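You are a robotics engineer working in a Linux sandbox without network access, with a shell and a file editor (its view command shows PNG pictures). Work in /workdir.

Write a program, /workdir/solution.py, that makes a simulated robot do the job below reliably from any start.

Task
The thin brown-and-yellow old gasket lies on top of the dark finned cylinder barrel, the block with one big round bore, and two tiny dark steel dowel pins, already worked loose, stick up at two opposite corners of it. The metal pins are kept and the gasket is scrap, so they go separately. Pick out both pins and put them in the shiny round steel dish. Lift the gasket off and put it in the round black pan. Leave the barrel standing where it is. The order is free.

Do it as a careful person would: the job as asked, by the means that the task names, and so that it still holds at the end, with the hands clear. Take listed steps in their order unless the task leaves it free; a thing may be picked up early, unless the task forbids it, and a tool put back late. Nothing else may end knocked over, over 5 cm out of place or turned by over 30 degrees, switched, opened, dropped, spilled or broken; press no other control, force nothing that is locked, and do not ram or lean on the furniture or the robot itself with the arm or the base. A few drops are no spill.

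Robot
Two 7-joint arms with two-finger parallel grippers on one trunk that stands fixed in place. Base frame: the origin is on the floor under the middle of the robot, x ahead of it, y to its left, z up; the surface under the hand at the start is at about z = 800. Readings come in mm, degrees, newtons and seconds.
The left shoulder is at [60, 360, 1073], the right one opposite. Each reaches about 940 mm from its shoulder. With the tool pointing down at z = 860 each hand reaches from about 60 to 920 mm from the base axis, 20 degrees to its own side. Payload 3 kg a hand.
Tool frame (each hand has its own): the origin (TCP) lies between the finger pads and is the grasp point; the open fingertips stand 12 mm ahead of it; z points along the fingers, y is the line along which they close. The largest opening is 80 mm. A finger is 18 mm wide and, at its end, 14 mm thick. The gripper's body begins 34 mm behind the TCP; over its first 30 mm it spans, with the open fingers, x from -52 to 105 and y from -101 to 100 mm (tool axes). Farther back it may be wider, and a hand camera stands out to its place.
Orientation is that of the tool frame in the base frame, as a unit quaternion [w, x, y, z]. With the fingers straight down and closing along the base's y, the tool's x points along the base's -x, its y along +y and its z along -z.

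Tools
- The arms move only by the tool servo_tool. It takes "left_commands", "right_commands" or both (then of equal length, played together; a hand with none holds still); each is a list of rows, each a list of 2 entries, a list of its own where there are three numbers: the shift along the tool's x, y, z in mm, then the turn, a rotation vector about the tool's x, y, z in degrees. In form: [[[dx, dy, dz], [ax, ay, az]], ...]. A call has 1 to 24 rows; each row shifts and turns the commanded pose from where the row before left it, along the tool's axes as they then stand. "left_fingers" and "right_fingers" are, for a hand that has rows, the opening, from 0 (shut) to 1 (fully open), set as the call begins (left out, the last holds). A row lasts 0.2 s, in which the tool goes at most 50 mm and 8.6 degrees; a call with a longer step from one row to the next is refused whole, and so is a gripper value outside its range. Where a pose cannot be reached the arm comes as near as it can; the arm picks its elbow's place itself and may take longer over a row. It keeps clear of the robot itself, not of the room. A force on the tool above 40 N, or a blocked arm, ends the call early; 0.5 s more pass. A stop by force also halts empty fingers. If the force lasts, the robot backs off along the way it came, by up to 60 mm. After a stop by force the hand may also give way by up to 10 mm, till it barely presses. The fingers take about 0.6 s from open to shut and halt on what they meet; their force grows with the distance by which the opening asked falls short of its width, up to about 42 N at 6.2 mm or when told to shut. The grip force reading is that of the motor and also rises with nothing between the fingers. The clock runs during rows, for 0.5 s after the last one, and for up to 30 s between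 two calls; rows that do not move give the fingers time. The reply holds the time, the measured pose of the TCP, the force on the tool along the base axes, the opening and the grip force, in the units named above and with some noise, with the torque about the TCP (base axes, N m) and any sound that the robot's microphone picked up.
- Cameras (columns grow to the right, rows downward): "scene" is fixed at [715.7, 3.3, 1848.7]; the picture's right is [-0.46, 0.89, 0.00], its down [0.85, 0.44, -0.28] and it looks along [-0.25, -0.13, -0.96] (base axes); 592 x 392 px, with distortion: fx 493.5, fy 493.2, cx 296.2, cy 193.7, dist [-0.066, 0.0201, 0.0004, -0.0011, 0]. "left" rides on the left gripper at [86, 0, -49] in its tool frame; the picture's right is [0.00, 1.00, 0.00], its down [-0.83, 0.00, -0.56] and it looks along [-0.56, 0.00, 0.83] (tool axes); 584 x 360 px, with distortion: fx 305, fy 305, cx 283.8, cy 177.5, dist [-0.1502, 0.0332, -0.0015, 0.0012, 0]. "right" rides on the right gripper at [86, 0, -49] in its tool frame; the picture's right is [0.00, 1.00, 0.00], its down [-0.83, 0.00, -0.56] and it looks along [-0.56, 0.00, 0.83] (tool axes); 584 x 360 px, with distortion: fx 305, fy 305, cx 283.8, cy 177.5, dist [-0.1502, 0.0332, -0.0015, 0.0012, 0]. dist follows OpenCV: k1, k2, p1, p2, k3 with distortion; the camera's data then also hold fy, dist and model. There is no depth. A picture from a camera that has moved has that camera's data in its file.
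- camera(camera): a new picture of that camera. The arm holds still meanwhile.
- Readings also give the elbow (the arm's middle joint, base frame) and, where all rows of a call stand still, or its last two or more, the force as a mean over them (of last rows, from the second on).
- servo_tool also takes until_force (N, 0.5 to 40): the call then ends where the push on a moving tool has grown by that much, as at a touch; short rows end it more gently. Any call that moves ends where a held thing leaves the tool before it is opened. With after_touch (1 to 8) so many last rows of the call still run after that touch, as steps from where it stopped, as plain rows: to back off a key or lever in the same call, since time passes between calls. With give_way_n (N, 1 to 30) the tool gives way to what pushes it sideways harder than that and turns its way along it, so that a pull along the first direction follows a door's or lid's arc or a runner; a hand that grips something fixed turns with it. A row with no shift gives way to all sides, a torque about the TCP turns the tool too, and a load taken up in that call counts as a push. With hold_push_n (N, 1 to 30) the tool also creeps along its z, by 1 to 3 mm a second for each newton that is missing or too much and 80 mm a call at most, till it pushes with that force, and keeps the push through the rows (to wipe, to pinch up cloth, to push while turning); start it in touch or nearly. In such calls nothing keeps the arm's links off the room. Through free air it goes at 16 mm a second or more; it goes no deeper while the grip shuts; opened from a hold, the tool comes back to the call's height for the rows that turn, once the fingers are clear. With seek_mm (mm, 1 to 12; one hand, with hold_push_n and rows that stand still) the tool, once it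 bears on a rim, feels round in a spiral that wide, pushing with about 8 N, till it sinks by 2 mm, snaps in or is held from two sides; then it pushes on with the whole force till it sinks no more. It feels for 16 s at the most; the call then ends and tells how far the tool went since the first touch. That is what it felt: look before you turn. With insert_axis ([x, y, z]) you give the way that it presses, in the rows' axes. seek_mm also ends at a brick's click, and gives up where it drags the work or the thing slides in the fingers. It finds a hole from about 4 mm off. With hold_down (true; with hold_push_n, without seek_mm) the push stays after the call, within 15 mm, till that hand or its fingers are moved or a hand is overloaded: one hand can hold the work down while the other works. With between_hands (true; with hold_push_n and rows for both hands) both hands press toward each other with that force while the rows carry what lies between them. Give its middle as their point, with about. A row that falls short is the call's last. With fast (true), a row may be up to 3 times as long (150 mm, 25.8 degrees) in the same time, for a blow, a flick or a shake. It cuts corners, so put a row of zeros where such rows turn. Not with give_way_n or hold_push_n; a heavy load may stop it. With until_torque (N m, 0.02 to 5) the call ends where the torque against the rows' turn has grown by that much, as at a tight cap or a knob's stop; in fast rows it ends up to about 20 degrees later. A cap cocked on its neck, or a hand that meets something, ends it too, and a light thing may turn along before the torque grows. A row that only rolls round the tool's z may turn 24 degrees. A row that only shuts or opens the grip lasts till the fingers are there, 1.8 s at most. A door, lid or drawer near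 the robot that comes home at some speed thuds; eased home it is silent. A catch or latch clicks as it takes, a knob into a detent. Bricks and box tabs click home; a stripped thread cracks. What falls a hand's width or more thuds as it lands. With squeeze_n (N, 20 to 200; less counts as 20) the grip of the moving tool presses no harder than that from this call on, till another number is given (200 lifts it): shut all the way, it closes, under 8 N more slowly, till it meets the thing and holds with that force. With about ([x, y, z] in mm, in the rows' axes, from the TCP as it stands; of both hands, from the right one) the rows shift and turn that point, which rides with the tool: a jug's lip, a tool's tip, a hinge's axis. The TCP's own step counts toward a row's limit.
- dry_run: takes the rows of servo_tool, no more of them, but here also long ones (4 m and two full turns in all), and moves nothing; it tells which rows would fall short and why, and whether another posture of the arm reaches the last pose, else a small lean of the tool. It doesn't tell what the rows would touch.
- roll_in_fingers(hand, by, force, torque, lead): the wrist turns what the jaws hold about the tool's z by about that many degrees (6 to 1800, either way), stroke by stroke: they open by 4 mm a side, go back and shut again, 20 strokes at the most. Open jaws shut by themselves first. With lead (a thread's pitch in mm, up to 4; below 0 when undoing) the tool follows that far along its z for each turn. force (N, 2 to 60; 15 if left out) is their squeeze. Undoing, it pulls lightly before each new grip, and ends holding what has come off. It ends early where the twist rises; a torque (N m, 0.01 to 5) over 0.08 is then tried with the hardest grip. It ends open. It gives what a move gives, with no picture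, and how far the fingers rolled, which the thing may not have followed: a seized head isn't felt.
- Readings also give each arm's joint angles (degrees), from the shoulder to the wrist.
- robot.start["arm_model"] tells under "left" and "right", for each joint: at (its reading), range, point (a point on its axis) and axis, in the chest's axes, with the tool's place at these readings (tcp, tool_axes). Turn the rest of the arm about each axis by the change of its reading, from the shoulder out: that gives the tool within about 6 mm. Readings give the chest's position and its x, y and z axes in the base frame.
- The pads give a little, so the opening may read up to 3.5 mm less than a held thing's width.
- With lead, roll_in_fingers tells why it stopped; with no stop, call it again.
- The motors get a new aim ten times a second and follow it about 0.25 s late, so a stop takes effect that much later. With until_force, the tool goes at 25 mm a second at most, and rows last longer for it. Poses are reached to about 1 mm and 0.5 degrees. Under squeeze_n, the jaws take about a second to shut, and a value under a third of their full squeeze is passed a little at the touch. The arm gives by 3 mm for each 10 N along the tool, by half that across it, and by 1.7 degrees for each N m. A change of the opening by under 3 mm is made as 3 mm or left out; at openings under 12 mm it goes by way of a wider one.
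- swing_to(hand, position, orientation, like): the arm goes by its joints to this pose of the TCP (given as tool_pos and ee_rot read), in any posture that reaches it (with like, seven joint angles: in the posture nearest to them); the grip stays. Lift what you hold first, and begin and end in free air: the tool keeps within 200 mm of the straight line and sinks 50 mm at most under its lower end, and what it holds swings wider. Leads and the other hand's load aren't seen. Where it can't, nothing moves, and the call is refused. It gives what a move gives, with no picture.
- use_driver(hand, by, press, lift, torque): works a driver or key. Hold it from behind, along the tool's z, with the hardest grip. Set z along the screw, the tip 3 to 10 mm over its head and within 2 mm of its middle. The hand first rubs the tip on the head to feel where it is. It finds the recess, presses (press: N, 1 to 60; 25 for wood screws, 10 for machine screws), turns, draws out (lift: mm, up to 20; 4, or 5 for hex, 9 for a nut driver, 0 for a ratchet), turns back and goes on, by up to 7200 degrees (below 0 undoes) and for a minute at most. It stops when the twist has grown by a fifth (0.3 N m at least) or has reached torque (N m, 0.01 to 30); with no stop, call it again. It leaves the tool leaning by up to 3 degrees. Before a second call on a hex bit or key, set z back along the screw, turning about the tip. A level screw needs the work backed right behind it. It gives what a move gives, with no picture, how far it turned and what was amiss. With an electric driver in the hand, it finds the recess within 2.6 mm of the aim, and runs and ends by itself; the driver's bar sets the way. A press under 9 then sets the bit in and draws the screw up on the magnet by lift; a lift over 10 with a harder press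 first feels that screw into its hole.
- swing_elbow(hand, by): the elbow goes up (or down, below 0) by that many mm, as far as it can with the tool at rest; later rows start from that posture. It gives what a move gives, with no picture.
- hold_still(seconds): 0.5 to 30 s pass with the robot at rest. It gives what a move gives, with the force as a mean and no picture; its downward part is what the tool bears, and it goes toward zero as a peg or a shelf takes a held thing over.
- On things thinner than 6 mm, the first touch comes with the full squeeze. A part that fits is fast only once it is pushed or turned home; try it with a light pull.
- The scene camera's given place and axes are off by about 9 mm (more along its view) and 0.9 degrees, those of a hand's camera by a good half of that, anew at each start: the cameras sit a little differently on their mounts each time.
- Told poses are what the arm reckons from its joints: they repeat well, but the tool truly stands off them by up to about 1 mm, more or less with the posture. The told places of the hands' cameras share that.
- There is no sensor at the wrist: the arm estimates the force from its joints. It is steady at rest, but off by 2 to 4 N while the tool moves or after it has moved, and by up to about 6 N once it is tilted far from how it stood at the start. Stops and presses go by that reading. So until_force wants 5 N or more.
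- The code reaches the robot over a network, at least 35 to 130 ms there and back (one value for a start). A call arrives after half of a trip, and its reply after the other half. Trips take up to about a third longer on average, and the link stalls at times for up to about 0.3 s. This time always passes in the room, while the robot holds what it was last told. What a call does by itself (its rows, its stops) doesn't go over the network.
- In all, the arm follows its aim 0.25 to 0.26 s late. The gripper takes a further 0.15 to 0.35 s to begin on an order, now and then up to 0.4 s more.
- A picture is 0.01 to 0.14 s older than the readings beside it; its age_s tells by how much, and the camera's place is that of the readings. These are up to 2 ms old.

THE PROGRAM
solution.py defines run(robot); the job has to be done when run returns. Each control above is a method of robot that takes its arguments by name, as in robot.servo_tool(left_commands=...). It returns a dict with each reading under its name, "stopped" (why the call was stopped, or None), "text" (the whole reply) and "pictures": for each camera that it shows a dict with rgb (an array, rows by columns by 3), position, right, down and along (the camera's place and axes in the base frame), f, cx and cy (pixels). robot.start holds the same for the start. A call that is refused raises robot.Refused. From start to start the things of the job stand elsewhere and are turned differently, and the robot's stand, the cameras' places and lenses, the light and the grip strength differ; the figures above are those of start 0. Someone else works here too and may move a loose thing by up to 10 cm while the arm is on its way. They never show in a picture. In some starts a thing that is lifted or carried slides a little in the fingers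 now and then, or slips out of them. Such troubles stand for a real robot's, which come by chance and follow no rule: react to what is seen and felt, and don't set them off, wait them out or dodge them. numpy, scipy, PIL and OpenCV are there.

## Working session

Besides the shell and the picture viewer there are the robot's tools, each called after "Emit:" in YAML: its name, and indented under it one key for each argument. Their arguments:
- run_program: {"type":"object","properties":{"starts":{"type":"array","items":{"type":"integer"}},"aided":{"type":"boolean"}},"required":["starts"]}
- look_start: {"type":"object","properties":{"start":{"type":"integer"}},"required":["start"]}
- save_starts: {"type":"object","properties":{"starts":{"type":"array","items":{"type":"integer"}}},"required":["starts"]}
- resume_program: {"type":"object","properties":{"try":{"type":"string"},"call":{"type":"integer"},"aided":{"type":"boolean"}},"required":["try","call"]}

Start 0 reads:
t: 0.0
left_tool_pos: [491.2, 199.6, 1137.1]
left_ee_rot: [0.0, 0.0, 1.0, 0.0]
left_contact_force: [0.0, 0.0, 0.0]
left_torque: [0.0, 0.0, 0.0]
left_grip_width: 80.0
left_gripper_force: 0.0
left_joint angles: [10.4, -17.9, 9.0, 127.8, 2.9, 69.9, 18.0]
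left_elbow: [39.2, 350.9, 1398.8]
right_tool_pos: [525.0, -225.4, 1071.0]
right_ee_rot: [-0.001, 0.0, 1.0, 0.0]
right_contact_force: [0.0, 0.0, 0.0]
right_torque: [0.0, 0.0, 0.0]
right_grip_width: 80.0
right_gripper_force: 0.0
right_joint angles: [9.3, -10.7, 6.6, 130.6, 1.4, 60.1, 15.0]
right_elbow: [80.0, -347.0, 1398.9]
chest position: [-0.0, 0.1, 1073.0]
chest axes: [[1.0, -0.0002, 0.0], [0.0002, 1.0, 0.0], [0.0, 0.0, 1.0]]
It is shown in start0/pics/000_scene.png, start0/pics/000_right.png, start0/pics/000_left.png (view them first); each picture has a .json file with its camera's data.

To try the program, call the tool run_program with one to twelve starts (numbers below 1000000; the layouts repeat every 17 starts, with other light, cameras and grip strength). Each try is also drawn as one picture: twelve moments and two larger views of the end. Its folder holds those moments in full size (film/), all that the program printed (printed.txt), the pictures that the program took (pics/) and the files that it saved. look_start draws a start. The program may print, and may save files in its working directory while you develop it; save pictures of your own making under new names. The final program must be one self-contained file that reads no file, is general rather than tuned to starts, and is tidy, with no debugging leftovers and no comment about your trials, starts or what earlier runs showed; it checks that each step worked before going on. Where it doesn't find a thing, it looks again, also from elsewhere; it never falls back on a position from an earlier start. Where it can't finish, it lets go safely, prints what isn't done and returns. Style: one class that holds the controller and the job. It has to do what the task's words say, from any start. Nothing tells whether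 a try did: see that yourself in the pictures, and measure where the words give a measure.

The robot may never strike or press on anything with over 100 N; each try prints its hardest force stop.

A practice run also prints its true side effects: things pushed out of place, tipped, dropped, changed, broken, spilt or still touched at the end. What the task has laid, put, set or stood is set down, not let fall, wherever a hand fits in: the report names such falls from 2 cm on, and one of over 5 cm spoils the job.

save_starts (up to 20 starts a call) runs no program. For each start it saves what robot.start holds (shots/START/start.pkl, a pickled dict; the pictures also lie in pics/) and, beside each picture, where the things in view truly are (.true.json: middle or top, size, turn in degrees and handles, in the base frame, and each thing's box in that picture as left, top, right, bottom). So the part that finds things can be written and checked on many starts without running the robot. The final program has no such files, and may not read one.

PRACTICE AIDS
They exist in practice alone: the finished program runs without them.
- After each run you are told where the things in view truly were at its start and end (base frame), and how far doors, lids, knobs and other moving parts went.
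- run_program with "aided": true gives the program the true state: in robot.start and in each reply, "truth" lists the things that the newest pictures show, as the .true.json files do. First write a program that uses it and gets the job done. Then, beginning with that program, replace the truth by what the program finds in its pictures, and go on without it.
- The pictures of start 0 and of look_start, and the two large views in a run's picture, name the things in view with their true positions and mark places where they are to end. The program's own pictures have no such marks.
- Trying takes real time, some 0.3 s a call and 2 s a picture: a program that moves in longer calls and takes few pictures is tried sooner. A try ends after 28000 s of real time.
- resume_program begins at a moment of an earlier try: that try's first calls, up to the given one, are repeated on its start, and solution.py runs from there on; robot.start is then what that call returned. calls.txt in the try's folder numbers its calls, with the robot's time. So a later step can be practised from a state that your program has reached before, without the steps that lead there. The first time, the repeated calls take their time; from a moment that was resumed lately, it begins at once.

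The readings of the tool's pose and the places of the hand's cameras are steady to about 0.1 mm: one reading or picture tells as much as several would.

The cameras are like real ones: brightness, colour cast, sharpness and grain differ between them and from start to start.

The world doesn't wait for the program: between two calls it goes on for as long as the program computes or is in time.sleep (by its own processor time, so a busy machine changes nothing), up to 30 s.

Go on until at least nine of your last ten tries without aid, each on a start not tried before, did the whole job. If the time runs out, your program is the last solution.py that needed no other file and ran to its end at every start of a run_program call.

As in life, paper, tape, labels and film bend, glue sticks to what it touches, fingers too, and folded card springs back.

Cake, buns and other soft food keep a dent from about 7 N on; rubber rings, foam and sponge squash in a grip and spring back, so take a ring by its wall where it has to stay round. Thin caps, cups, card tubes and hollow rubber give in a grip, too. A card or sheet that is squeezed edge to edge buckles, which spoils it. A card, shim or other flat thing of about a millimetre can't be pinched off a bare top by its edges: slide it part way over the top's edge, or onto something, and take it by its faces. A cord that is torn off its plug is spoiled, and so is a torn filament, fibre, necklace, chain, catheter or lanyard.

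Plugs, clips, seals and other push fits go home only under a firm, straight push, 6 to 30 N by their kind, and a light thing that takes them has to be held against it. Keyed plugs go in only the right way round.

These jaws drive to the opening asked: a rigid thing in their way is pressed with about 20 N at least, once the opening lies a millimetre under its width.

```bash
cd /workdir; ls -laR . | head -50; cat start0/pics/*.json; nproc; free -g; python3 -c "import cv2, numpy, scipy; print(cv2.__version__, numpy.__version__, scipy.__version__)"; pip list 2>/dev/null
```

```text
.:
total 16
drwxr-xr-x  4 agent agent 4096 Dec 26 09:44 .
drwxr-xr-x 22 root  root  4096 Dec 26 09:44 ..
drwxr-xr-x  2 agent agent 4096 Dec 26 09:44 pics
drwxr-xr-x  3 agent agent 4096 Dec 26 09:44 start0

./pics:
total 8
drwxr-xr-x 2 agent agent 4096 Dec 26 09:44 .
drwxr-xr-x 4 agent agent 4096 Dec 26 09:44 ..

./start0:
total 12
drwxr-xr-x 3 agent agent 4096 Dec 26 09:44 .
drwxr-xr-x 4 agent agent 4096 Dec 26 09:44 ..
drwxr-xr-x 2 agent agent 4096 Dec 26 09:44 pics

./start0/pics:
total 996
drwxr-xr-x 2 agent agent   4096 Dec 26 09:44 .
drwxr-xr-x 3 agent agent   4096 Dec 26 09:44 ..
-rw-r--r-- 1 agent agent    270 Jan  1  1970 000_left.json
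-rw-r--r-- 1 agent agent 330027 Jan  1  1970 000_left.png
-rw-r--r-- 1 agent agent    272 Jan  1  1970 000_right.json
-rw-r--r-- 1 agent agent 324444 Jan  1  1970 000_right.png
-rw-r--r-- 1 agent agent    272 Jan  1  1970 000_scene.json
-rw-r--r-- 1 agent agent 336001 Jan  1  1970 000_scene.png
{"position": [403.9, 199.7, 1186.4], "right": [0.0002, 1.0, 0.0007], "down": [0.8258, -0.0005, 0.564], "along": [0.564, 0.0004, -0.8258], "f": 305.0, "cx": 283.8, "cy": 177.5, "fy": 305.0, "dist": [-0.1502, 0.0332, -0.0015, 0.0012, 0], "model": "radial", "age_s": 0.018}{"position": [439.6, -225.5, 1120.9], "right": [0.0007, 1.0, 0.0009], "down": [0.8269, -0.001, 0.5623], "along": [0.5623, 0.0004, -0.8269], "f": 305.0, "cx": 283.8, "cy": 177.5, "fy": 305.0, "dist": [-0.1502, 0.0332, -0.0015, 0.0012, 0], "model": "radial", "age_s": 0.049}{"position": [715.7, 3.3, 1848.7], "right": [-0.4616, 0.8871, 0.0], "down": [0.8507, 0.4426, -0.2836], "along": [-0.2516, -0.1309, -0.9589], "f": 493.5, "cx": 296.2, "cy": 193.7, "fy": 493.2, "dist": [-0.066, 0.0201, 0.0004, -0.0011, 0], "model": "radial", "age_s": 0.085}2
               total        used        free      shared  buff/cache   available
Mem:               3           0           3           0           0           3
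Swap:              0           0           0
4.12.0 2.3.5 1.16.1
```

View /workdir/start0/pics/000_scene.png

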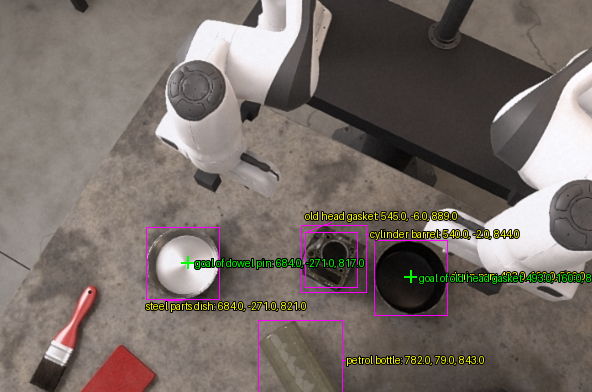

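View /workdir/start0/pics/000_right.png

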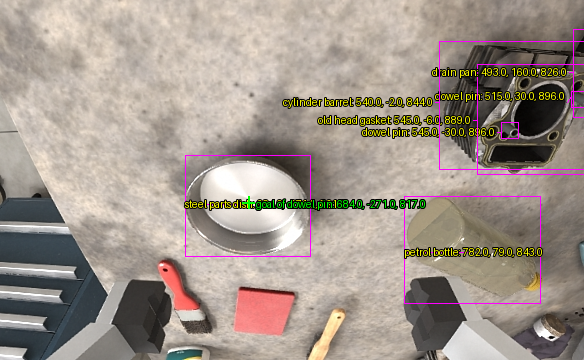

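View /workdir/start0/pics/000_left.png

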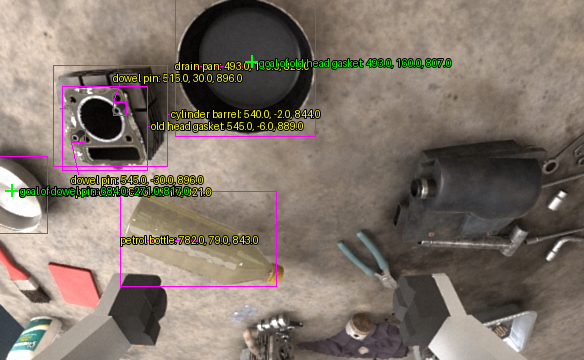

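Emit:
save_starts:
  starts: [0,1,2,3,4,5,6,7,8,9,10,11,12,13,14,15,16,17,18,19]

```text
shots/0: start.pkl, pics/000_scene.true.json, pics/000_right.true.json, pics/000_left.true.json
shots/1: start.pkl, pics/000_scene.true.json, pics/000_right.true.json, pics/000_left.true.json
shots/2: start.pkl, pics/000_scene.true.json, pics/000_right.true.json, pics/000_left.true.json
shots/3: start.pkl, pics/000_scene.true.json, pics/000_right.true.json, pics/000_left.true.json
shots/4: start.pkl, pics/000_scene.true.json, pics/000_right.true.json, pics/000_left.true.json
shots/5: start.pkl, pics/000_scene.true.json, pics/000_right.true.json, pics/000_left.true.json
shots/6: start.pkl, pics/000_scene.true.json, pics/000_right.true.json, pics/000_left.true.json
shots/7: start.pkl, pics/000_scene.true.json, pics/000_right.true.json, pics/000_left.true.json
shots/8: start.pkl, pics/000_scene.true.json, pics/000_right.true.json, pics/000_left.true.json
shots/9: start.pkl, pics/000_scene.true.json, pics/000_right.true.json, pics/000_left.true.json
shots/10: start.pkl, pics/000_scene.true.json, pics/000_right.true.json, pics/000_left.true.json
shots/11: start.pkl, pics/000_scene.true.json, pics/000_right.true.json, pics/000_left.true.json
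shots/12: start.pkl, pics/000_scene.true.json, pics/000_right.true.json, pics/000_left.true.json
shots/13: start.pkl, pics/000_scene.true.json, pics/000_right.true.json, pics/000_left.true.json
shots/14: start.pkl, pics/000_scene.true.json, pics/000_right.true.json, pics/000_left.true.json
shots/15: start.pkl, pics/000_scene.true.json, pics/000_right.true.json, pics/000_left.true.json
shots/16: start.pkl, pics/000_scene.true.json, pics/000_right.true.json, pics/000_left.true.json
shots/17: start.pkl, pics/000_scene.true.json, pics/000_right.true.json, pics/000_left.true.json
shots/18: start.pkl, pics/000_scene.true.json, pics/000_right.true.json, pics/000_left.true.json
shots/19: start.pkl, pics/000_scene.true.json, pics/000_right.true.json, pics/000_left.true.json
```

```bash
cd /workdir; ls shots/0 shots/0/pics; cat shots/0/pics/*.true.json; python3 -c "
import pickle
d=pickle.load(open('shots/0/start.pkl','rb'))
for k,v in d.items():
    if k=='pictures':
        for c,p in v.items(): print(c,{a:(b if a!='rgb' else b.shape) for a,b in p.items()})
    else: print(k,repr(v))
"
```

```text
shots/0:
pics
start.pkl

shots/0/pics:
000_left.json
000_left.png
000_left.true.json
000_right.json
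000_right.png
000_right.true.json
000_scene.json
000_scene.png
000_scene.true.json
{"time_s": 0.0, "things": [{"name": "dowel pin", "centre": [545.0, -30.0, 896.0], "size": [8.0, 8.0, 14.0], "yaw": -90.0, "tilt": 0, "foot_top_z": [889.0, 903.0], "box": [71, 129, 85, 142]}, {"name": "steel parts dish", "centre": [684.0, -271.0, 821.0], "size": [150.0, 146.0, 42.0], "yaw": -70.0, "tilt": 0, "foot_top_z": [800.0, 842.0], "box": [-23, 156, 47, 233]}, {"name": "dowel pin", "centre": [515.0, 30.0, 896.0], "size": [8.0, 8.0, 14.0], "yaw": -90.0, "tilt": 0, "foot_top_z": [889.0, 903.0], "box": [113, 102, 126, 115]}, {"name": "old head gasket", "centre": [545.0, -6.0, 889.0], "size": [92.0, 102.0, 1.0], "yaw": -90.0, "tilt": 0, "foot_top_z": [888.0, 889.0], "box": [62, 86, 147, 170]}, {"name": "drain pan", "centre": [493.0, 160.0, 826.0], "size": [152.0, 148.0, 53.0], "yaw": 96.0, "tilt": 0, "foot_top_z": [800.0, 853.0], "box": [175, -5, 315, 136]}, {"name": "cylinder barrel", "centre": [540.0, -2.0, 844.0], "size": [108.0, 111.0, 88.0], "yaw": -90.0, "tilt": 0, "foot_top_z": [800.0, 888.0], "box": [53, 65, 167, 166]}, {"name": "petrol bottle", "centre": [782.0, 79.0, 843.0], "size": [86.0, 86.0, 263.0], "yaw": 149.0, "tilt": 90, "foot_top_z": [797.0, 889.0], "box": [120, 191, 276, 286]}]}{"time_s": 0.0, "things": [{"name": "dowel pin", "centre": [545.0, -30.0, 896.0], "size": [8.0, 8.0, 14.0], "yaw": -90.0, "tilt": 0, "foot_top_z": [889.0, 903.0], "box": [501, 122, 518, 138]}, {"name": "steel parts dish", "centre": [684.0, -271.0, 821.0], "size": [150.0, 146.0, 42.0], "yaw": -70.0, "tilt": 0, "foot_top_z": [800.0, 842.0], "box": [185, 155, 310, 256]}, {"name": "dowel pin", "centre": [515.0, 30.0, 896.0], "size": [8.0, 8.0, 14.0], "yaw": -90.0, "tilt": 0, "foot_top_z": [889.0, 903.0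], "box": [571, 91, 592, 107]}, {"name": "old head gasket", "centre": [545.0, -6.0, 889.0], "size": [92.0, 102.0, 1.0], "yaw": -90.0, "tilt": 0, "foot_top_z": [888.0, 889.0], "box": [477, 64, 591, 174]}, {"name": "drain pan", "centre": [493.0, 160.0, 826.0], "size": [152.0, 148.0, 53.0], "yaw": 96.0, "tilt": 0, "foot_top_z": [800.0, 853.0], "box": [573, 29, 593, 117]}, {"name": "cylinder barrel", "centre": [540.0, -2.0, 844.0], "size": [108.0, 111.0, 88.0], "yaw": -90.0, "tilt": 0, "foot_top_z": [800.0, 888.0], "box": [439, 41, 594, 169]}, {"name": "petrol bottle", "centre": [782.0, 79.0, 843.0], "size": [86.0, 86.0, 263.0], "yaw": 149.0, "tilt": 90, "foot_top_z": [797.0, 889.0], "box": [404, 196, 540, 303]}]}{"time_s": 0.0, "things": [{"name": "dowel pin", "centre": [545.0, -30.0, 896.0], "size": [8.0, 8.0, 14.0], "yaw": -90.0, "tilt": 0, "foot_top_z": [889.0, 903.0]}, {"name": "steel parts dish", "centre": [684.0, -271.0, 821.0], "size": [150.0, 146.0, 42.0], "yaw": -70.0, "tilt": 0, "foot_top_z": [800.0, 842.0], "box": [146, 227, 219, 299]}, {"name": "dowel pin", "centre": [515.0, 30.0, 896.0], "size": [8.0, 8.0, 14.0], "yaw": -90.0, "tilt": 0, "foot_top_z": [889.0, 903.0]}, {"name": "old head gasket", "centre": [545.0, -6.0, 889.0], "size": [92.0, 102.0, 1.0], "yaw": -90.0, "tilt": 0, "foot_top_z": [888.0, 889.0], "box": [305, 232, 357, 287]}, {"name": "drain pan", "centre": [493.0, 160.0, 826.0], "size": [152.0, 148.0, 53.0], "yaw": 96.0, "tilt": 0, "foot_top_z": [800.0, 853.0], "box": [374, 240, 447, 315]}, {"name": "cylinder barrel", "centre": [540.0, -2.0, 844.0], "size": [108.0, 111.0, 88.0], "yaw": -90.0, "tilt": 0, "foot_top_z": [800.0, 888.0], "box": [301, 225, 366, 292]}, {"name": "petrol bottle", "centre": [782.0, 79.0, 843.0], "size": [86.0, 86.0, 263.0],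 "yaw": 149.0, "tilt": 90, "foot_top_z": [797.0, 889.0], "box": [258, 320, 342, 398]}]}stopped None
text 't: 0.0\nleft_tool_pos: [491.2, 199.6, 1137.1]\nleft_ee_rot: [0.0, 0.0, 1.0, 0.0]\nleft_contact_force: [0.0, 0.0, 0.0]\nleft_torque: [0.0, 0.0, 0.0]\nleft_grip_width: 80.0\nleft_gripper_force: 0.0\nleft_joint angles: [10.4, -17.9, 9.0, 127.8, 2.9, 69.9, 18.0]\nleft_elbow: [39.2, 350.9, 1398.8]\nright_tool_pos: [525.0, -225.4, 1071.0]\nright_ee_rot: [-0.001, 0.0, 1.0, 0.0]\nright_contact_force: [0.0, 0.0, 0.0]\nright_torque: [0.0, 0.0, 0.0]\nright_grip_width: 80.0\nright_gripper_force: 0.0\nright_joint angles: [9.3, -10.7, 6.6, 130.6, 1.4, 60.1, 15.0]\nright_elbow: [80.0, -347.0, 1398.9]\nchest position: [-0.0, 0.1, 1073.0]\nchest axes: [[1.0, -0.0002, 0.0], [0.0002, 1.0, 0.0], [0.0, 0.0, 1.0]]'
t 0.0
left_tool_pos [491.2, 199.6, 1137.1]
left_ee_rot [0.0, 0.0, 1.0, 0.0]
left_contact_force [0.0, 0.0, 0.0]
left_torque [0.0, 0.0, 0.0]
left_grip_width 80.0
left_gripper_force 0.0
left_joint angles [10.4, -17.9, 9.0, 127.8, 2.9, 69.9, 18.0]
left_elbow [39.2, 350.9, 1398.8]
right_tool_pos [525.0, -225.4, 1071.0]
right_ee_rot [-0.001, 0.0, 1.0, 0.0]
right_contact_force [0.0, 0.0, 0.0]
right_torque [0.0, 0.0, 0.0]
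right_grip_width 80.0
right_gripper_force 0.0
right_joint angles [9.3, -10.7, 6.6, 130.6, 1.4, 60.1, 15.0]
right_elbow [80.0, -347.0, 1398.9]
chest position [-0.0, 0.1, 1073.0]
chest axes [[1.0, -0.0002, 0.0], [0.0002, 1.0, 0.0], [0.0, 0.0, 1.0]]
scene {'position': array([ 715.7,    3.3, 1848.7]), 'right': array([-0.4616,  0.8871,  0.    ]), 'down': array([ 0.8507,  0.4426, -0.2836]), 'along': array([-0.2516, -0.1309, -0.9589]), 'f': 493.5, 'cx': 296.2, 'cy': 193.7, 'fy': 493.2, 'dist': array([-0.066 ,  0.0201,  0.0004, -0.0011,  0.    ]), 'model': 'radial', 'age_s': 0.085, 'rgb': (392, 592, 3)}
right {'position': array([ 439.6, -225.5, 1120.9]), 'right': array([7.e-04, 1.e+00, 9.e-04]), 'down': array([ 0.8269, -0.001 ,  0.5623]), 'along': array([ 5.623e-01,  4.000e-04, -8.269e-01]), 'f': 305.0, 'cx': 283.8, 'cy': 177.5, 'fy': 305.0, 'dist': array([-0.1502,  0.0332, -0.0015,  0.0012,  0.    ]), 'model': 'radial', 'age_s': 0.049, 'rgb': (360, 584, 3)}
left {'position': array([ 403.9,  199.7, 1186.4]), 'right': array([2.e-04, 1.e+00, 7.e-04]), 'down': array([ 8.258e-01, -5.000e-04,  5.640e-01]), 'along': array([ 5.640e-01,  4.000e-04, -8.258e-01]), 'f': 305.0, 'cx': 283.8, 'cy': 177.5, 'fy': 305.0, 'dist': array([-0.1502,  0.0332, -0.0015,  0.0012,  0.    ]), 'model': 'radial', 'age_s': 0.018, 'rgb': (360, 584, 3)}
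arm_model {'left': {'at': [10.44, -17.86, 8.96, 127.77, 2.92, 69.87, 17.97], 'range': [[-164.0, 164.0], [-99.0, 99.0], [-164.0, 164.0], [6.0, 174.0], [-164.0, 164.0], [-33.0, 179.0], [-209.0, 119.0]], 'point': [[60.0, 360.0, 0.0], [60.0, 360.0, 0.0], [-35.3, 377.6, 300.8], [38.7, 350.9, 325.8], [407.3, 226.9, 271.3], [407.3, 226.9, 271.3], [491.1, 199.7, 164.3]], 'axis': [[0.0, 0.0, -1.0], [0.1812, 0.9834, 0.0], [0.3016, -0.0556, -0.9518], [0.3248, 0.9446, 0.0478], [-0.8933, 0.2898, 0.3435], [0.3086, 0.9512, -0.0001], [-0.0006, 0.0003, 1.0]], 'slides': [False, False, False, False, False, False, False], 'tcp': [491.2, 199.6, 64.3], 'tool_axes': [[-1.0, 0.0, -0.0006], [0.0, 1.0, -0.0003], [0.0006, -0.0003, -1.0]]}, 'right': {'at': [9.29, -10.69, 6.57, 130.62, 1.42, 60.08, 15.03], 'range': [[-164.0, 164.0], [-99.0, 99.0], [-164.0, 164.0], [6.0, 174.0], [-164.0, 164.0], [-33.0, 179.0], [-209.0, 119.0]], 'point': [[60.0, -360.0, 0.0], [60.0, -360.0, 0.0], [2.2, -369.5, 310.5], [80.1, -347.1, 325.7], [440.6, -248.2, 205.2], [440.6, -248.2, 205.2], [525.4, -225.3, 98.1]], 'axis': [[0.0, 0.0, 1.0], [-0.1615, 0.9869, 0.0], [-0.183, -0.03, 0.9826], [-0.2714, 0.9622, -0.0212], [0.8364, 0.2248, -0.4999], [-0.2595, 0.9658, 0.0003], [-0.0013, -0.0001, -1.0]], 'slides': [False, False, False, False, False, False, False], 'tcp': [525.3, -225.3, -1.9], 'tool_axes': [[-1.0, -0.0001, 0.0013], [-0.0001, 1.0, -0.0001], [-0.0013, -0.0001, -1.0]]}}
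```

```bash
cd /workdir; mkdir -p dev; cat > dev/truth.py <<'E'
import json,glob,pickle,sys
import numpy as np
def truth(s):
    out={}
    pins=[]
    for c in ['scene','left','right']:
        d=json.load(open(f'/workdir/shots/{s}/pics/000_{c}.true.json'))
        for t in d['things']:
            if t['name']=='dowel pin':
                if t['centre'] not in [p['centre'] for p in pins]: pins.append(t)
            else: out.setdefault(t['name'],t)
    out['pins']=pins
    return out
if __name__=='__main__':
    for s in map(int,sys.argv[1:]):
        T=truth(s)
        d=pickle.load(open(f'/workdir/shots/{s}/start.pkl','rb'))
        print('---',s,d['left_tool_pos'],d['right_tool_pos'],d['pictures']['scene']['position'],d['pictures']['scene']['f'],d['pictures']['left']['f'],d['pictures']['right']['f'],d['pictures']['left']['rgb'].shape, d['chest position'])
        for k,t in T.items():
            for u in (t if k=='pins' else [t]):
                print('  ',u['name'],u['centre'],u['size'],u['yaw'],u['tilt'],u['foot_top_z'])
E
python3 dev/truth.py $(seq 0 19)
python3 -c "
from PIL import Image
for k in range(0,20,4):
    M=Image.new('RGB',(592+584*2,392*4))
    for i in range(4):
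        x=0
        for c in ['scene','right','left']:
            im=Image.open(f'shots/{k+i}/pics/000_{c}.png'); M.paste(im,(x,392*i)); x+=im.size[0]
    M.save(f'dev/m{k}.png')
"
```

```text
--- 0 [491.2, 199.6, 1137.1] [525.0, -225.4, 1071.0] [ 715.7    3.3 1848.7] 493.5 305.0 305.0 (360, 584, 3) [-0.0, 0.1, 1073.0]
   steel parts dish [684.0, -271.0, 821.0] [150.0, 146.0, 42.0] -70.0 0 [800.0, 842.0]
   old head gasket [545.0, -6.0, 889.0] [92.0, 102.0, 1.0] -90.0 0 [888.0, 889.0]
   drain pan [493.0, 160.0, 826.0] [152.0, 148.0, 53.0] 96.0 0 [800.0, 853.0]
   cylinder barrel [540.0, -2.0, 844.0] [108.0, 111.0, 88.0] -90.0 0 [800.0, 888.0]
   petrol bottle [782.0, 79.0, 843.0] [86.0, 86.0, 263.0] 149.0 90 [797.0, 889.0]
   dowel pin [545.0, -30.0, 896.0] [8.0, 8.0, 14.0] -90.0 0 [889.0, 903.0]
   dowel pin [515.0, 30.0, 896.0] [8.0, 8.0, 14.0] -90.0 0 [889.0, 903.0]
--- 1 [655.9, 215.9, 1101.3] [533.9, -315.8, 1143.5] [1203.  -547.3 1166.7] 484.1 305.0 305.0 (360, 584, 3) [0.1, -0.0, 1073.0]
   steel parts dish [496.0, -413.0, 821.0] [150.0, 146.0, 42.0] -150.0 0 [800.0, 842.0]
   old head gasket [595.0, -56.0, 889.0] [92.0, 102.0, 1.0] -90.0 0 [888.0, 889.0]
   drain pan [466.0, 173.0, 826.0] [152.0, 148.0, 53.0] 120.0 0 [800.0, 853.0]
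   air filter box [734.0, 438.0, 843.0] [208.0, 177.0, 86.0] -90.0 0 [800.0, 886.0]
   bottle cap [897.0, 138.0, 843.0] [34.0, 34.0, 16.0] 149.0 90 [825.0, 861.0]
   petrol bottle [832.0, 29.0, 843.0] [86.0, 86.0, 263.0] 149.0 90 [797.0, 889.0]
   cylinder barrel [590.0, -52.0, 844.0] [108.0, 111.0, 88.0] -90.0 0 [800.0, 888.0]
   pliers [920.0, 320.0, 808.0] [188.0, 40.0, 16.0] 38.0 1 [798.0, 817.0]
   dowel pin [595.0, -80.0, 896.0] [8.0, 8.0, 14.0] -90.0 0 [889.0, 903.0]
   dowel pin [565.0, -20.0, 896.0] [8.0, 8.0, 14.0] -90.0 0 [889.0, 903.0]
--- 2 [515.1, 329.5, 1172.6] [636.1, -224.8, 1159.8] [ 757.9 -133.2 1866.6] 321.6 305.0 305.0 (360, 584, 3) [-0.0, -0.2, 1073.0]
   steel parts dish [764.0, -143.0, 821.0] [150.0, 146.0, 42.0] 118.0 0 [800.0, 842.0]
   old head gasket [545.0, 94.0, 889.0] [92.0, 102.0, 1.0] -90.0 0 [888.0, 889.0]
   drain pan [480.0, 287.0, 826.0] [152.0, 148.0, 53.0] 134.0 0 [800.0, 853.0]
   cylinder barrel [540.0, 98.0, 844.0] [108.0, 111.0, 88.0] -90.0 0 [800.0, 888.0]
   dowel pin [545.0, 70.0, 896.0] [8.0, 8.0, 14.0] -90.0 0 [889.0, 903.0]
   dowel pin [515.0, 130.0, 896.0] [8.0, 8.0, 14.0] -90.0 0 [889.0, 903.0]
--- 3 [623.6, 227.7, 1170.3] [471.7, -284.8, 1159.4] [1170.6 -155.4 1501.1] 489.3 305.0 305.0 (360, 584, 3) [-0.0, 0.0, 1073.1]
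   steel parts dish [517.0, -349.0, 821.0] [150.0, 146.0, 42.0] -68.0 0 [800.0, 842.0]
   old head gasket [695.0, -56.0, 889.0] [92.0, 102.0, 1.0] -90.0 0 [888.0, 889.0]
   drain pan [595.0, 124.0, 826.0] [152.0, 148.0, 53.0] -10.0 0 [800.0, 853.0]
   cylinder barrel [690.0, -52.0, 844.0] [108.0, 111.0, 88.0] -90.0 0 [800.0, 888.0]
   air filter box [834.0, 438.0, 843.0] [208.0, 177.0, 86.0] -90.0 0 [800.0, 886.0]
   dowel pin [695.0, -80.0, 896.0] [8.0, 8.0, 14.0] -90.0 0 [889.0, 903.0]
   dowel pin [665.0, -20.0, 896.0] [8.0, 8.0, 14.0] -90.0 0 [889.0, 903.0]
--- 4 [559.1, 272.3, 1148.4] [478.7, -217.6, 1126.5] [ 867.3 -218.  2177.6] 455.8 305.0 305.0 (360, 584, 3) [-0.0, 0.0, 1073.0]
   steel parts dish [602.0, -268.0, 821.0] [150.0, 146.0, 42.0] 116.0 0 [800.0, 842.0]
   old head gasket [495.0, 44.0, 889.0] [92.0, 102.0, 1.0] -90.0 0 [888.0, 889.0]
   drain pan [444.0, 283.0, 826.0] [152.0, 148.0, 53.0] 61.0 0 [800.0, 853.0]
   cylinder barrel [490.0, 48.0, 844.0] [108.0, 111.0, 88.0] -90.0 0 [800.0, 888.0]
   petrol bottle [732.0, 129.0, 843.0] [86.0, 86.0, 263.0] 149.0 90 [797.0, 889.0]
   bottle cap [797.0, 238.0, 843.0] [34.0, 34.0, 16.0] 149.0 90 [825.0, 861.0]
   air filter box [634.0, 538.0, 843.0] [208.0, 177.0, 86.0] -90.0 0 [800.0, 886.0]
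   pliers [820.0, 420.0, 808.0] [188.0, 40.0, 16.0] 38.0 1 [798.0, 817.0]
   dowel pin [495.0, 20.0, 896.0] [8.0, 8.0, 14.0] -90.0 0 [889.0, 903.0]
   dowel pin [465.0, 80.0, 896.0] [8.0, 8.0, 14.0] -90.0 0 [889.0, 903.0]
--- 5 [588.1, 265.6, 1088.2] [542.7, -308.2, 1170.0] [ 507.1  551.2 2279.7] 438.7 305.0 305.0 (360, 584, 3) [-0.0, 0.0, 1072.9]
   steel parts dish [702.0, -373.0, 821.0] [150.0, 146.0, 42.0] 74.0 0 [800.0, 842.0]
   old head gasket [545.0, -56.0, 889.0] [92.0, 102.0, 1.0] -90.0 0 [888.0, 889.0]
   drain pan [464.0, 414.0, 826.0] [152.0, 148.0, 53.0] -136.0 0 [800.0, 853.0]
   air filter box [684.0, 438.0, 843.0] [208.0, 177.0, 86.0] -90.0 0 [800.0, 886.0]
   bottle cap [847.0, 138.0, 843.0] [34.0, 34.0, 16.0] 149.0 90 [825.0, 861.0]
   pliers [870.0, 320.0, 808.0] [188.0, 40.0, 16.0] 38.0 1 [798.0, 817.0]
   petrol bottle [782.0, 29.0, 843.0] [86.0, 86.0, 263.0] 149.0 90 [797.0, 889.0]
   pressure plate [634.0, 545.0, 812.0] [56.0, 56.0, 24.0] -90.0 0 [800.0, 824.0]
   cylinder barrel [540.0, -52.0, 844.0] [108.0, 111.0, 88.0] -90.0 0 [800.0, 888.0]
   clutch hub [712.0, 541.0, 810.0] [72.0, 70.0, 20.0] -90.0 0 [800.0, 820.0]
   pipe-handled hammer [796.0, 505.0, 813.0] [215.0, 66.0, 26.0] -96.0 0 [799.0, 826.0]
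   dowel pin [545.0, -80.0, 896.0] [8.0, 8.0, 14.0] -90.0 0 [889.0, 903.0]
   dowel pin [515.0, -20.0, 896.0] [8.0, 8.0, 14.0] -90.0 0 [889.0, 903.0]
--- 6 [573.2, 149.5, 1073.4] [532.0, -255.9, 1099.3] [ 688.4  -51.8 1970.6] 474.4 305.0 305.0 (360, 584, 3) [0.0, -0.0, 1073.0]
   steel parts dish [867.0, -371.0, 821.0] [150.0, 146.0, 42.0] 102.0 0 [800.0, 842.0]
   old head gasket [695.0, -6.0, 889.0] [92.0, 102.0, 1.0] -90.0 0 [888.0, 889.0]
   drain pan [489.0, 176.0, 826.0] [152.0, 148.0, 53.0] 70.0 0 [800.0, 853.0]
   cylinder barrel [690.0, -2.0, 844.0] [108.0, 111.0, 88.0] -90.0 0 [800.0, 888.0]
   petrol bottle [932.0, 79.0, 843.0] [86.0, 86.0, 263.0] 149.0 90 [797.0, 889.0]
   dowel pin [695.0, -30.0, 896.0] [8.0, 8.0, 14.0] -90.0 0 [889.0, 903.0]
   dowel pin [665.0, 30.0, 896.0] [8.0, 8.0, 14.0] -90.0 0 [889.0, 903.0]
--- 7 [511.2, 227.2, 1078.6] [540.8, -327.0, 1072.6] [1078.8   22.7 1525.5] 493.5 305.0 305.0 (360, 584, 3) [0.0, 0.1, 1073.1]
   steel parts dish [534.0, -230.0, 821.0] [150.0, 146.0, 42.0] -5.0 0 [800.0, 842.0]
   old head gasket [645.0, -56.0, 889.0] [92.0, 102.0, 1.0] -90.0 0 [888.0, 889.0]
   drain pan [471.0, 220.0, 826.0] [152.0, 148.0, 53.0] 12.0 0 [800.0, 853.0]
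   cylinder barrel [640.0, -52.0, 844.0] [108.0, 111.0, 88.0] -90.0 0 [800.0, 888.0]
   air filter box [784.0, 438.0, 843.0] [208.0, 177.0, 86.0] -90.0 0 [800.0, 886.0]
   dowel pin [645.0, -80.0, 896.0] [8.0, 8.0, 14.0] -90.0 0 [889.0, 903.0]
   dowel pin [615.0, -20.0, 896.0] [8.0, 8.0, 14.0] -90.0 0 [889.0, 903.0]
--- 8 [542.5, 265.7, 1144.8] [583.4, -225.3, 1165.1] [ 604.7  -52.9 1962.6] 321.4 305.0 305.0 (360, 584, 3) [0.2, 0.2, 1072.9]
   steel parts dish [671.0, -324.0, 821.0] [150.0, 146.0, 42.0] 79.0 0 [800.0, 842.0]
   old head gasket [595.0, -6.0, 889.0] [92.0, 102.0, 1.0] -90.0 0 [888.0, 889.0]
   drain pan [502.0, 372.0, 826.0] [152.0, 148.0, 53.0] -73.0 0 [800.0, 853.0]
   cylinder barrel [590.0, -2.0, 844.0] [108.0, 111.0, 88.0] -90.0 0 [800.0, 888.0]
   air filter box [734.0, 488.0, 843.0] [208.0, 177.0, 86.0] -90.0 0 [800.0, 886.0]
   dowel pin [595.0, -30.0, 896.0] [8.0, 8.0, 14.0] -90.0 0 [889.0, 903.0]
   dowel pin [565.0, 30.0, 896.0] [8.0, 8.0, 14.0] -90.0 0 [889.0, 903.0]
--- 9 [521.0, 210.7, 1148.6] [505.3, -240.2, 1162.1] [ 886.7   23.  1946. ] 493.1 305.0 305.0 (360, 584, 3) [-0.1, -0.2, 1072.9]
   steel parts dish [797.0, -366.0, 821.0] [150.0, 146.0, 42.0] -69.0 0 [800.0, 842.0]
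   old head gasket [645.0, -56.0, 889.0] [92.0, 102.0, 1.0] -90.0 0 [888.0, 889.0]
   drain pan [545.0, 305.0, 826.0] [152.0, 148.0, 53.0] 126.0 0 [800.0, 853.0]
   cylinder barrel [640.0, -52.0, 844.0] [108.0, 111.0, 88.0] -90.0 0 [800.0, 888.0]
   dowel pin [645.0, -80.0, 896.0] [8.0, 8.0, 14.0] -90.0 0 [889.0, 903.0]
   dowel pin [615.0, -20.0, 896.0] [8.0, 8.0, 14.0] -90.0 0 [889.0, 903.0]
--- 10 [517.0, 137.9, 1072.0] [488.5, -338.0, 1117.7] [1377.5 -268.9 1293.1] 493.5 305.0 305.0 (360, 584, 3) [0.1, -0.0, 1073.1]
   steel parts dish [747.0, -310.0, 821.0] [150.0, 146.0, 42.0] 69.0 0 [800.0, 842.0]
   old head gasket [645.0, -106.0, 889.0] [92.0, 102.0, 1.0] -90.0 0 [888.0, 889.0]
   drain pan [494.0, 119.0, 826.0] [152.0, 148.0, 53.0] -52.0 0 [800.0, 853.0]
   cylinder barrel [640.0, -102.0, 844.0] [108.0, 111.0, 88.0] -90.0 0 [800.0, 888.0]
   air filter box [784.0, 388.0, 843.0] [208.0, 177.0, 86.0] -90.0 0 [800.0, 886.0]
   dowel pin [645.0, -130.0, 896.0] [8.0, 8.0, 14.0] -90.0 0 [889.0, 903.0]
   dowel pin [615.0, -70.0, 896.0] [8.0, 8.0, 14.0] -90.0 0 [889.0, 903.0]
--- 11 [466.2, 221.5, 1149.2] [582.0, -252.2, 1089.4] [ 873.8  -13.9 1863.5] 481.1 305.0 305.0 (360, 584, 3) [0.0, -0.0, 1073.1]
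   steel parts dish [753.0, -289.0, 821.0] [150.0, 146.0, 42.0] 167.0 0 [800.0, 842.0]
   old head gasket [695.0, -6.0, 889.0] [92.0, 102.0, 1.0] -90.0 0 [888.0, 889.0]
   drain pan [519.0, 220.0, 826.0] [152.0, 148.0, 53.0] 129.0 0 [800.0, 853.0]
   cylinder barrel [690.0, -2.0, 844.0] [108.0, 111.0, 88.0] -90.0 0 [800.0, 888.0]
   dowel pin [695.0, -30.0, 896.0] [8.0, 8.0, 14.0] -90.0 0 [889.0, 903.0]
   dowel pin [665.0, 30.0, 896.0] [8.0, 8.0, 14.0] -90.0 0 [889.0, 903.0]
--- 12 [459.6, 241.9, 1112.7] [616.6, -224.1, 1162.1] [ 994.1 -184.4 1487.5] 493.5 305.0 305.0 (360, 584, 3) [-0.1, 0.0, 1073.1]
   steel parts dish [392.0, -216.0, 821.0] [150.0, 146.0, 42.0] -64.0 0 [800.0, 842.0]
   old head gasket [545.0, -6.0, 889.0] [92.0, 102.0, 1.0] -90.0 0 [888.0, 889.0]
   drain pan [490.0, 198.0, 826.0] [152.0, 148.0, 53.0] 140.0 0 [800.0, 853.0]
   cylinder barrel [540.0, -2.0, 844.0] [108.0, 111.0, 88.0] -90.0 0 [800.0, 888.0]
   air filter box [684.0, 488.0, 843.0] [208.0, 177.0, 86.0] -90.0 0 [800.0, 886.0]
   dowel pin [545.0, -30.0, 896.0] [8.0, 8.0, 14.0] -90.0 0 [889.0, 903.0]
   dowel pin [515.0, 30.0, 896.0] [8.0, 8.0, 14.0] -90.0 0 [889.0, 903.0]
--- 13 [514.8, 222.0, 1132.2] [595.0, -291.4, 1129.8] [ 370.7 -392.1 2272.1] 447.6 305.0 305.0 (360, 584, 3) [0.1, -0.1, 1073.0]
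   steel parts dish [492.0, -384.0, 821.0] [150.0, 146.0, 42.0] -131.0 0 [800.0, 842.0]
   old head gasket [545.0, 44.0, 889.0] [92.0, 102.0, 1.0] -90.0 0 [888.0, 889.0]
   drain pan [395.0, 318.0, 826.0] [152.0, 148.0, 53.0] -150.0 0 [800.0, 853.0]
   cylinder barrel [540.0, 48.0, 844.0] [108.0, 111.0, 88.0] -90.0 0 [800.0, 888.0]
   petrol bottle [782.0, 129.0, 843.0] [86.0, 86.0, 263.0] 149.0 90 [797.0, 889.0]
   bottle cap [847.0, 238.0, 843.0] [34.0, 34.0, 16.0] 149.0 90 [825.0, 861.0]
   dowel pin [545.0, 20.0, 896.0] [8.0, 8.0, 14.0] -90.0 0 [889.0, 903.0]
   dowel pin [515.0, 80.0, 896.0] [8.0, 8.0, 14.0] -90.0 0 [889.0, 903.0]
--- 14 [534.3, 230.8, 1141.6] [488.7, -178.5, 1103.9] [  43.9  -81.7 2227.8] 493.5 305.0 305.0 (360, 584, 3) [-0.1, -0.0, 1073.1]
   steel parts dish [614.0, -366.0, 821.0] [150.0, 146.0, 42.0] 0.0 0 [800.0, 842.0]
   old head gasket [645.0, -6.0, 889.0] [92.0, 102.0, 1.0] -90.0 0 [888.0, 889.0]
   drain pan [435.0, 287.0, 826.0] [152.0, 148.0, 53.0] 172.0 0 [800.0, 853.0]
   cylinder barrel [640.0, -2.0, 844.0] [108.0, 111.0, 88.0] -90.0 0 [800.0, 888.0]
   dowel pin [645.0, -30.0, 896.0] [8.0, 8.0, 14.0] -90.0 0 [889.0, 903.0]
   dowel pin [615.0, 30.0, 896.0] [8.0, 8.0, 14.0] -90.0 0 [889.0, 903.0]
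--- 15 [498.0, 204.1, 1173.4] [609.8, -193.7, 1111.9] [ 922.8  260.5 1574.7] 456.9 305.0 305.0 (360, 584, 3) [-0.0, -0.0, 1073.2]
   steel parts dish [456.0, -62.0, 821.0] [150.0, 146.0, 42.0] -85.0 0 [800.0, 842.0]
   old head gasket [645.0, -6.0, 889.0] [92.0, 102.0, 1.0] -90.0 0 [888.0, 889.0]
   drain pan [511.0, 239.0, 826.0] [152.0, 148.0, 53.0] 69.0 0 [800.0, 853.0]
   cylinder barrel [640.0, -2.0, 844.0] [108.0, 111.0, 88.0] -90.0 0 [800.0, 888.0]
   dowel pin [645.0, -30.0, 896.0] [8.0, 8.0, 14.0] -90.0 0 [889.0, 903.0]
   dowel pin [615.0, 30.0, 896.0] [8.0, 8.0, 14.0] -90.0 0 [889.0, 903.0]
--- 16 [495.7, 267.1, 1130.5] [674.6, -179.3, 1079.2] [ 461.   177.1 1932.2] 288.3 305.0 305.0 (360, 584, 3) [0.2, -0.1, 1073.0]
   steel parts dish [453.0, -293.0, 821.0] [150.0, 146.0, 42.0] 65.0 0 [800.0, 842.0]
   old head gasket [645.0, 44.0, 889.0] [92.0, 102.0, 1.0] -90.0 0 [888.0, 889.0]
   drain pan [524.0, 442.0, 826.0] [152.0, 148.0, 53.0] -13.0 0 [800.0, 853.0]
   cylinder barrel [640.0, 48.0, 844.0] [108.0, 111.0, 88.0] -90.0 0 [800.0, 888.0]
   petrol bottle [882.0, 129.0, 843.0] [86.0, 86.0, 263.0] 149.0 90 [797.0, 889.0]
   dowel pin [645.0, 20.0, 896.0] [8.0, 8.0, 14.0] -90.0 0 [889.0, 903.0]
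   dowel pin [615.0, 80.0, 896.0] [8.0, 8.0, 14.0] -90.0 0 [889.0, 903.0]
--- 17 [551.0, 170.7, 1153.5] [516.9, -224.9, 1069.8] [ 376.2  748.6 1299.6] 493.5 305.0 305.0 (360, 584, 3) [0.1, -0.1, 1073.0]
   steel parts dish [684.0, -271.0, 821.0] [150.0, 146.0, 42.0] -70.0 0 [800.0, 842.0]
   old head gasket [545.0, -6.0, 889.0] [92.0, 102.0, 1.0] -90.0 0 [888.0, 889.0]
   drain pan [493.0, 160.0, 826.0] [152.0, 148.0, 53.0] 96.0 0 [800.0, 853.0]
   cylinder barrel [540.0, -2.0, 844.0] [108.0, 111.0, 88.0] -90.0 0 [800.0, 888.0]
   petrol bottle [782.0, 79.0, 843.0] [86.0, 86.0, 263.0] 149.0 90 [797.0, 889.0]
   bottle cap [847.0, 188.0, 843.0] [34.0, 34.0, 16.0] 149.0 90 [825.0, 861.0]
   dowel pin [545.0, -30.0, 896.0] [8.0, 8.0, 14.0] -90.0 0 [889.0, 903.0]
   dowel pin [515.0, 30.0, 896.0] [8.0, 8.0, 14.0] -90.0 0 [889.0, 903.0]
--- 18 [562.4, 100.1, 1139.3] [468.5, -310.5, 1075.1] [ 886.7  467.5 1501.8] 493.5 305.0 305.0 (360, 584, 3) [0.1, -0.0, 1073.2]
   steel parts dish [496.0, -413.0, 821.0] [150.0, 146.0, 42.0] -150.0 0 [800.0, 842.0]
   old head gasket [595.0, -56.0, 889.0] [92.0, 102.0, 1.0] -90.0 0 [888.0, 889.0]
   drain pan [466.0, 173.0, 826.0] [152.0, 148.0, 53.0] 120.0 0 [800.0, 853.0]
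   cylinder barrel [590.0, -52.0, 844.0] [108.0, 111.0, 88.0] -90.0 0 [800.0, 888.0]
   petrol bottle [832.0, 29.0, 843.0] [86.0, 86.0, 263.0] 149.0 90 [797.0, 889.0]
   bottle cap [897.0, 138.0, 843.0] [34.0, 34.0, 16.0] 149.0 90 [825.0, 861.0]
   dowel pin [595.0, -80.0, 896.0] [8.0, 8.0, 14.0] -90.0 0 [889.0, 903.0]
   dowel pin [565.0, -20.0, 896.0] [8.0, 8.0, 14.0] -90.0 0 [889.0, 903.0]
--- 19 [496.0, 249.4, 1134.2] [581.1, -173.2, 1160.5] [ 677.3   15.2 1904.4] 431.8 305.0 305.0 (360, 584, 3) [0.1, 0.0, 1073.0]
   steel parts dish [764.0, -143.0, 821.0] [150.0, 146.0, 42.0] 118.0 0 [800.0, 842.0]
   old head gasket [545.0, 94.0, 889.0] [92.0, 102.0, 1.0] -90.0 0 [888.0, 889.0]
   drain pan [480.0, 287.0, 826.0] [152.0, 148.0, 53.0] 134.0 0 [800.0, 853.0]
   cylinder barrel [540.0, 98.0, 844.0] [108.0, 111.0, 88.0] -90.0 0 [800.0, 888.0]
   petrol bottle [782.0, 179.0, 843.0] [86.0, 86.0, 263.0] 149.0 90 [797.0, 889.0]
   dowel pin [545.0, 70.0, 896.0] [8.0, 8.0, 14.0] -90.0 0 [889.0, 903.0]
   dowel pin [515.0, 130.0, 896.0] [8.0, 8.0, 14.0] -90.0 0 [889.0, 903.0]
```

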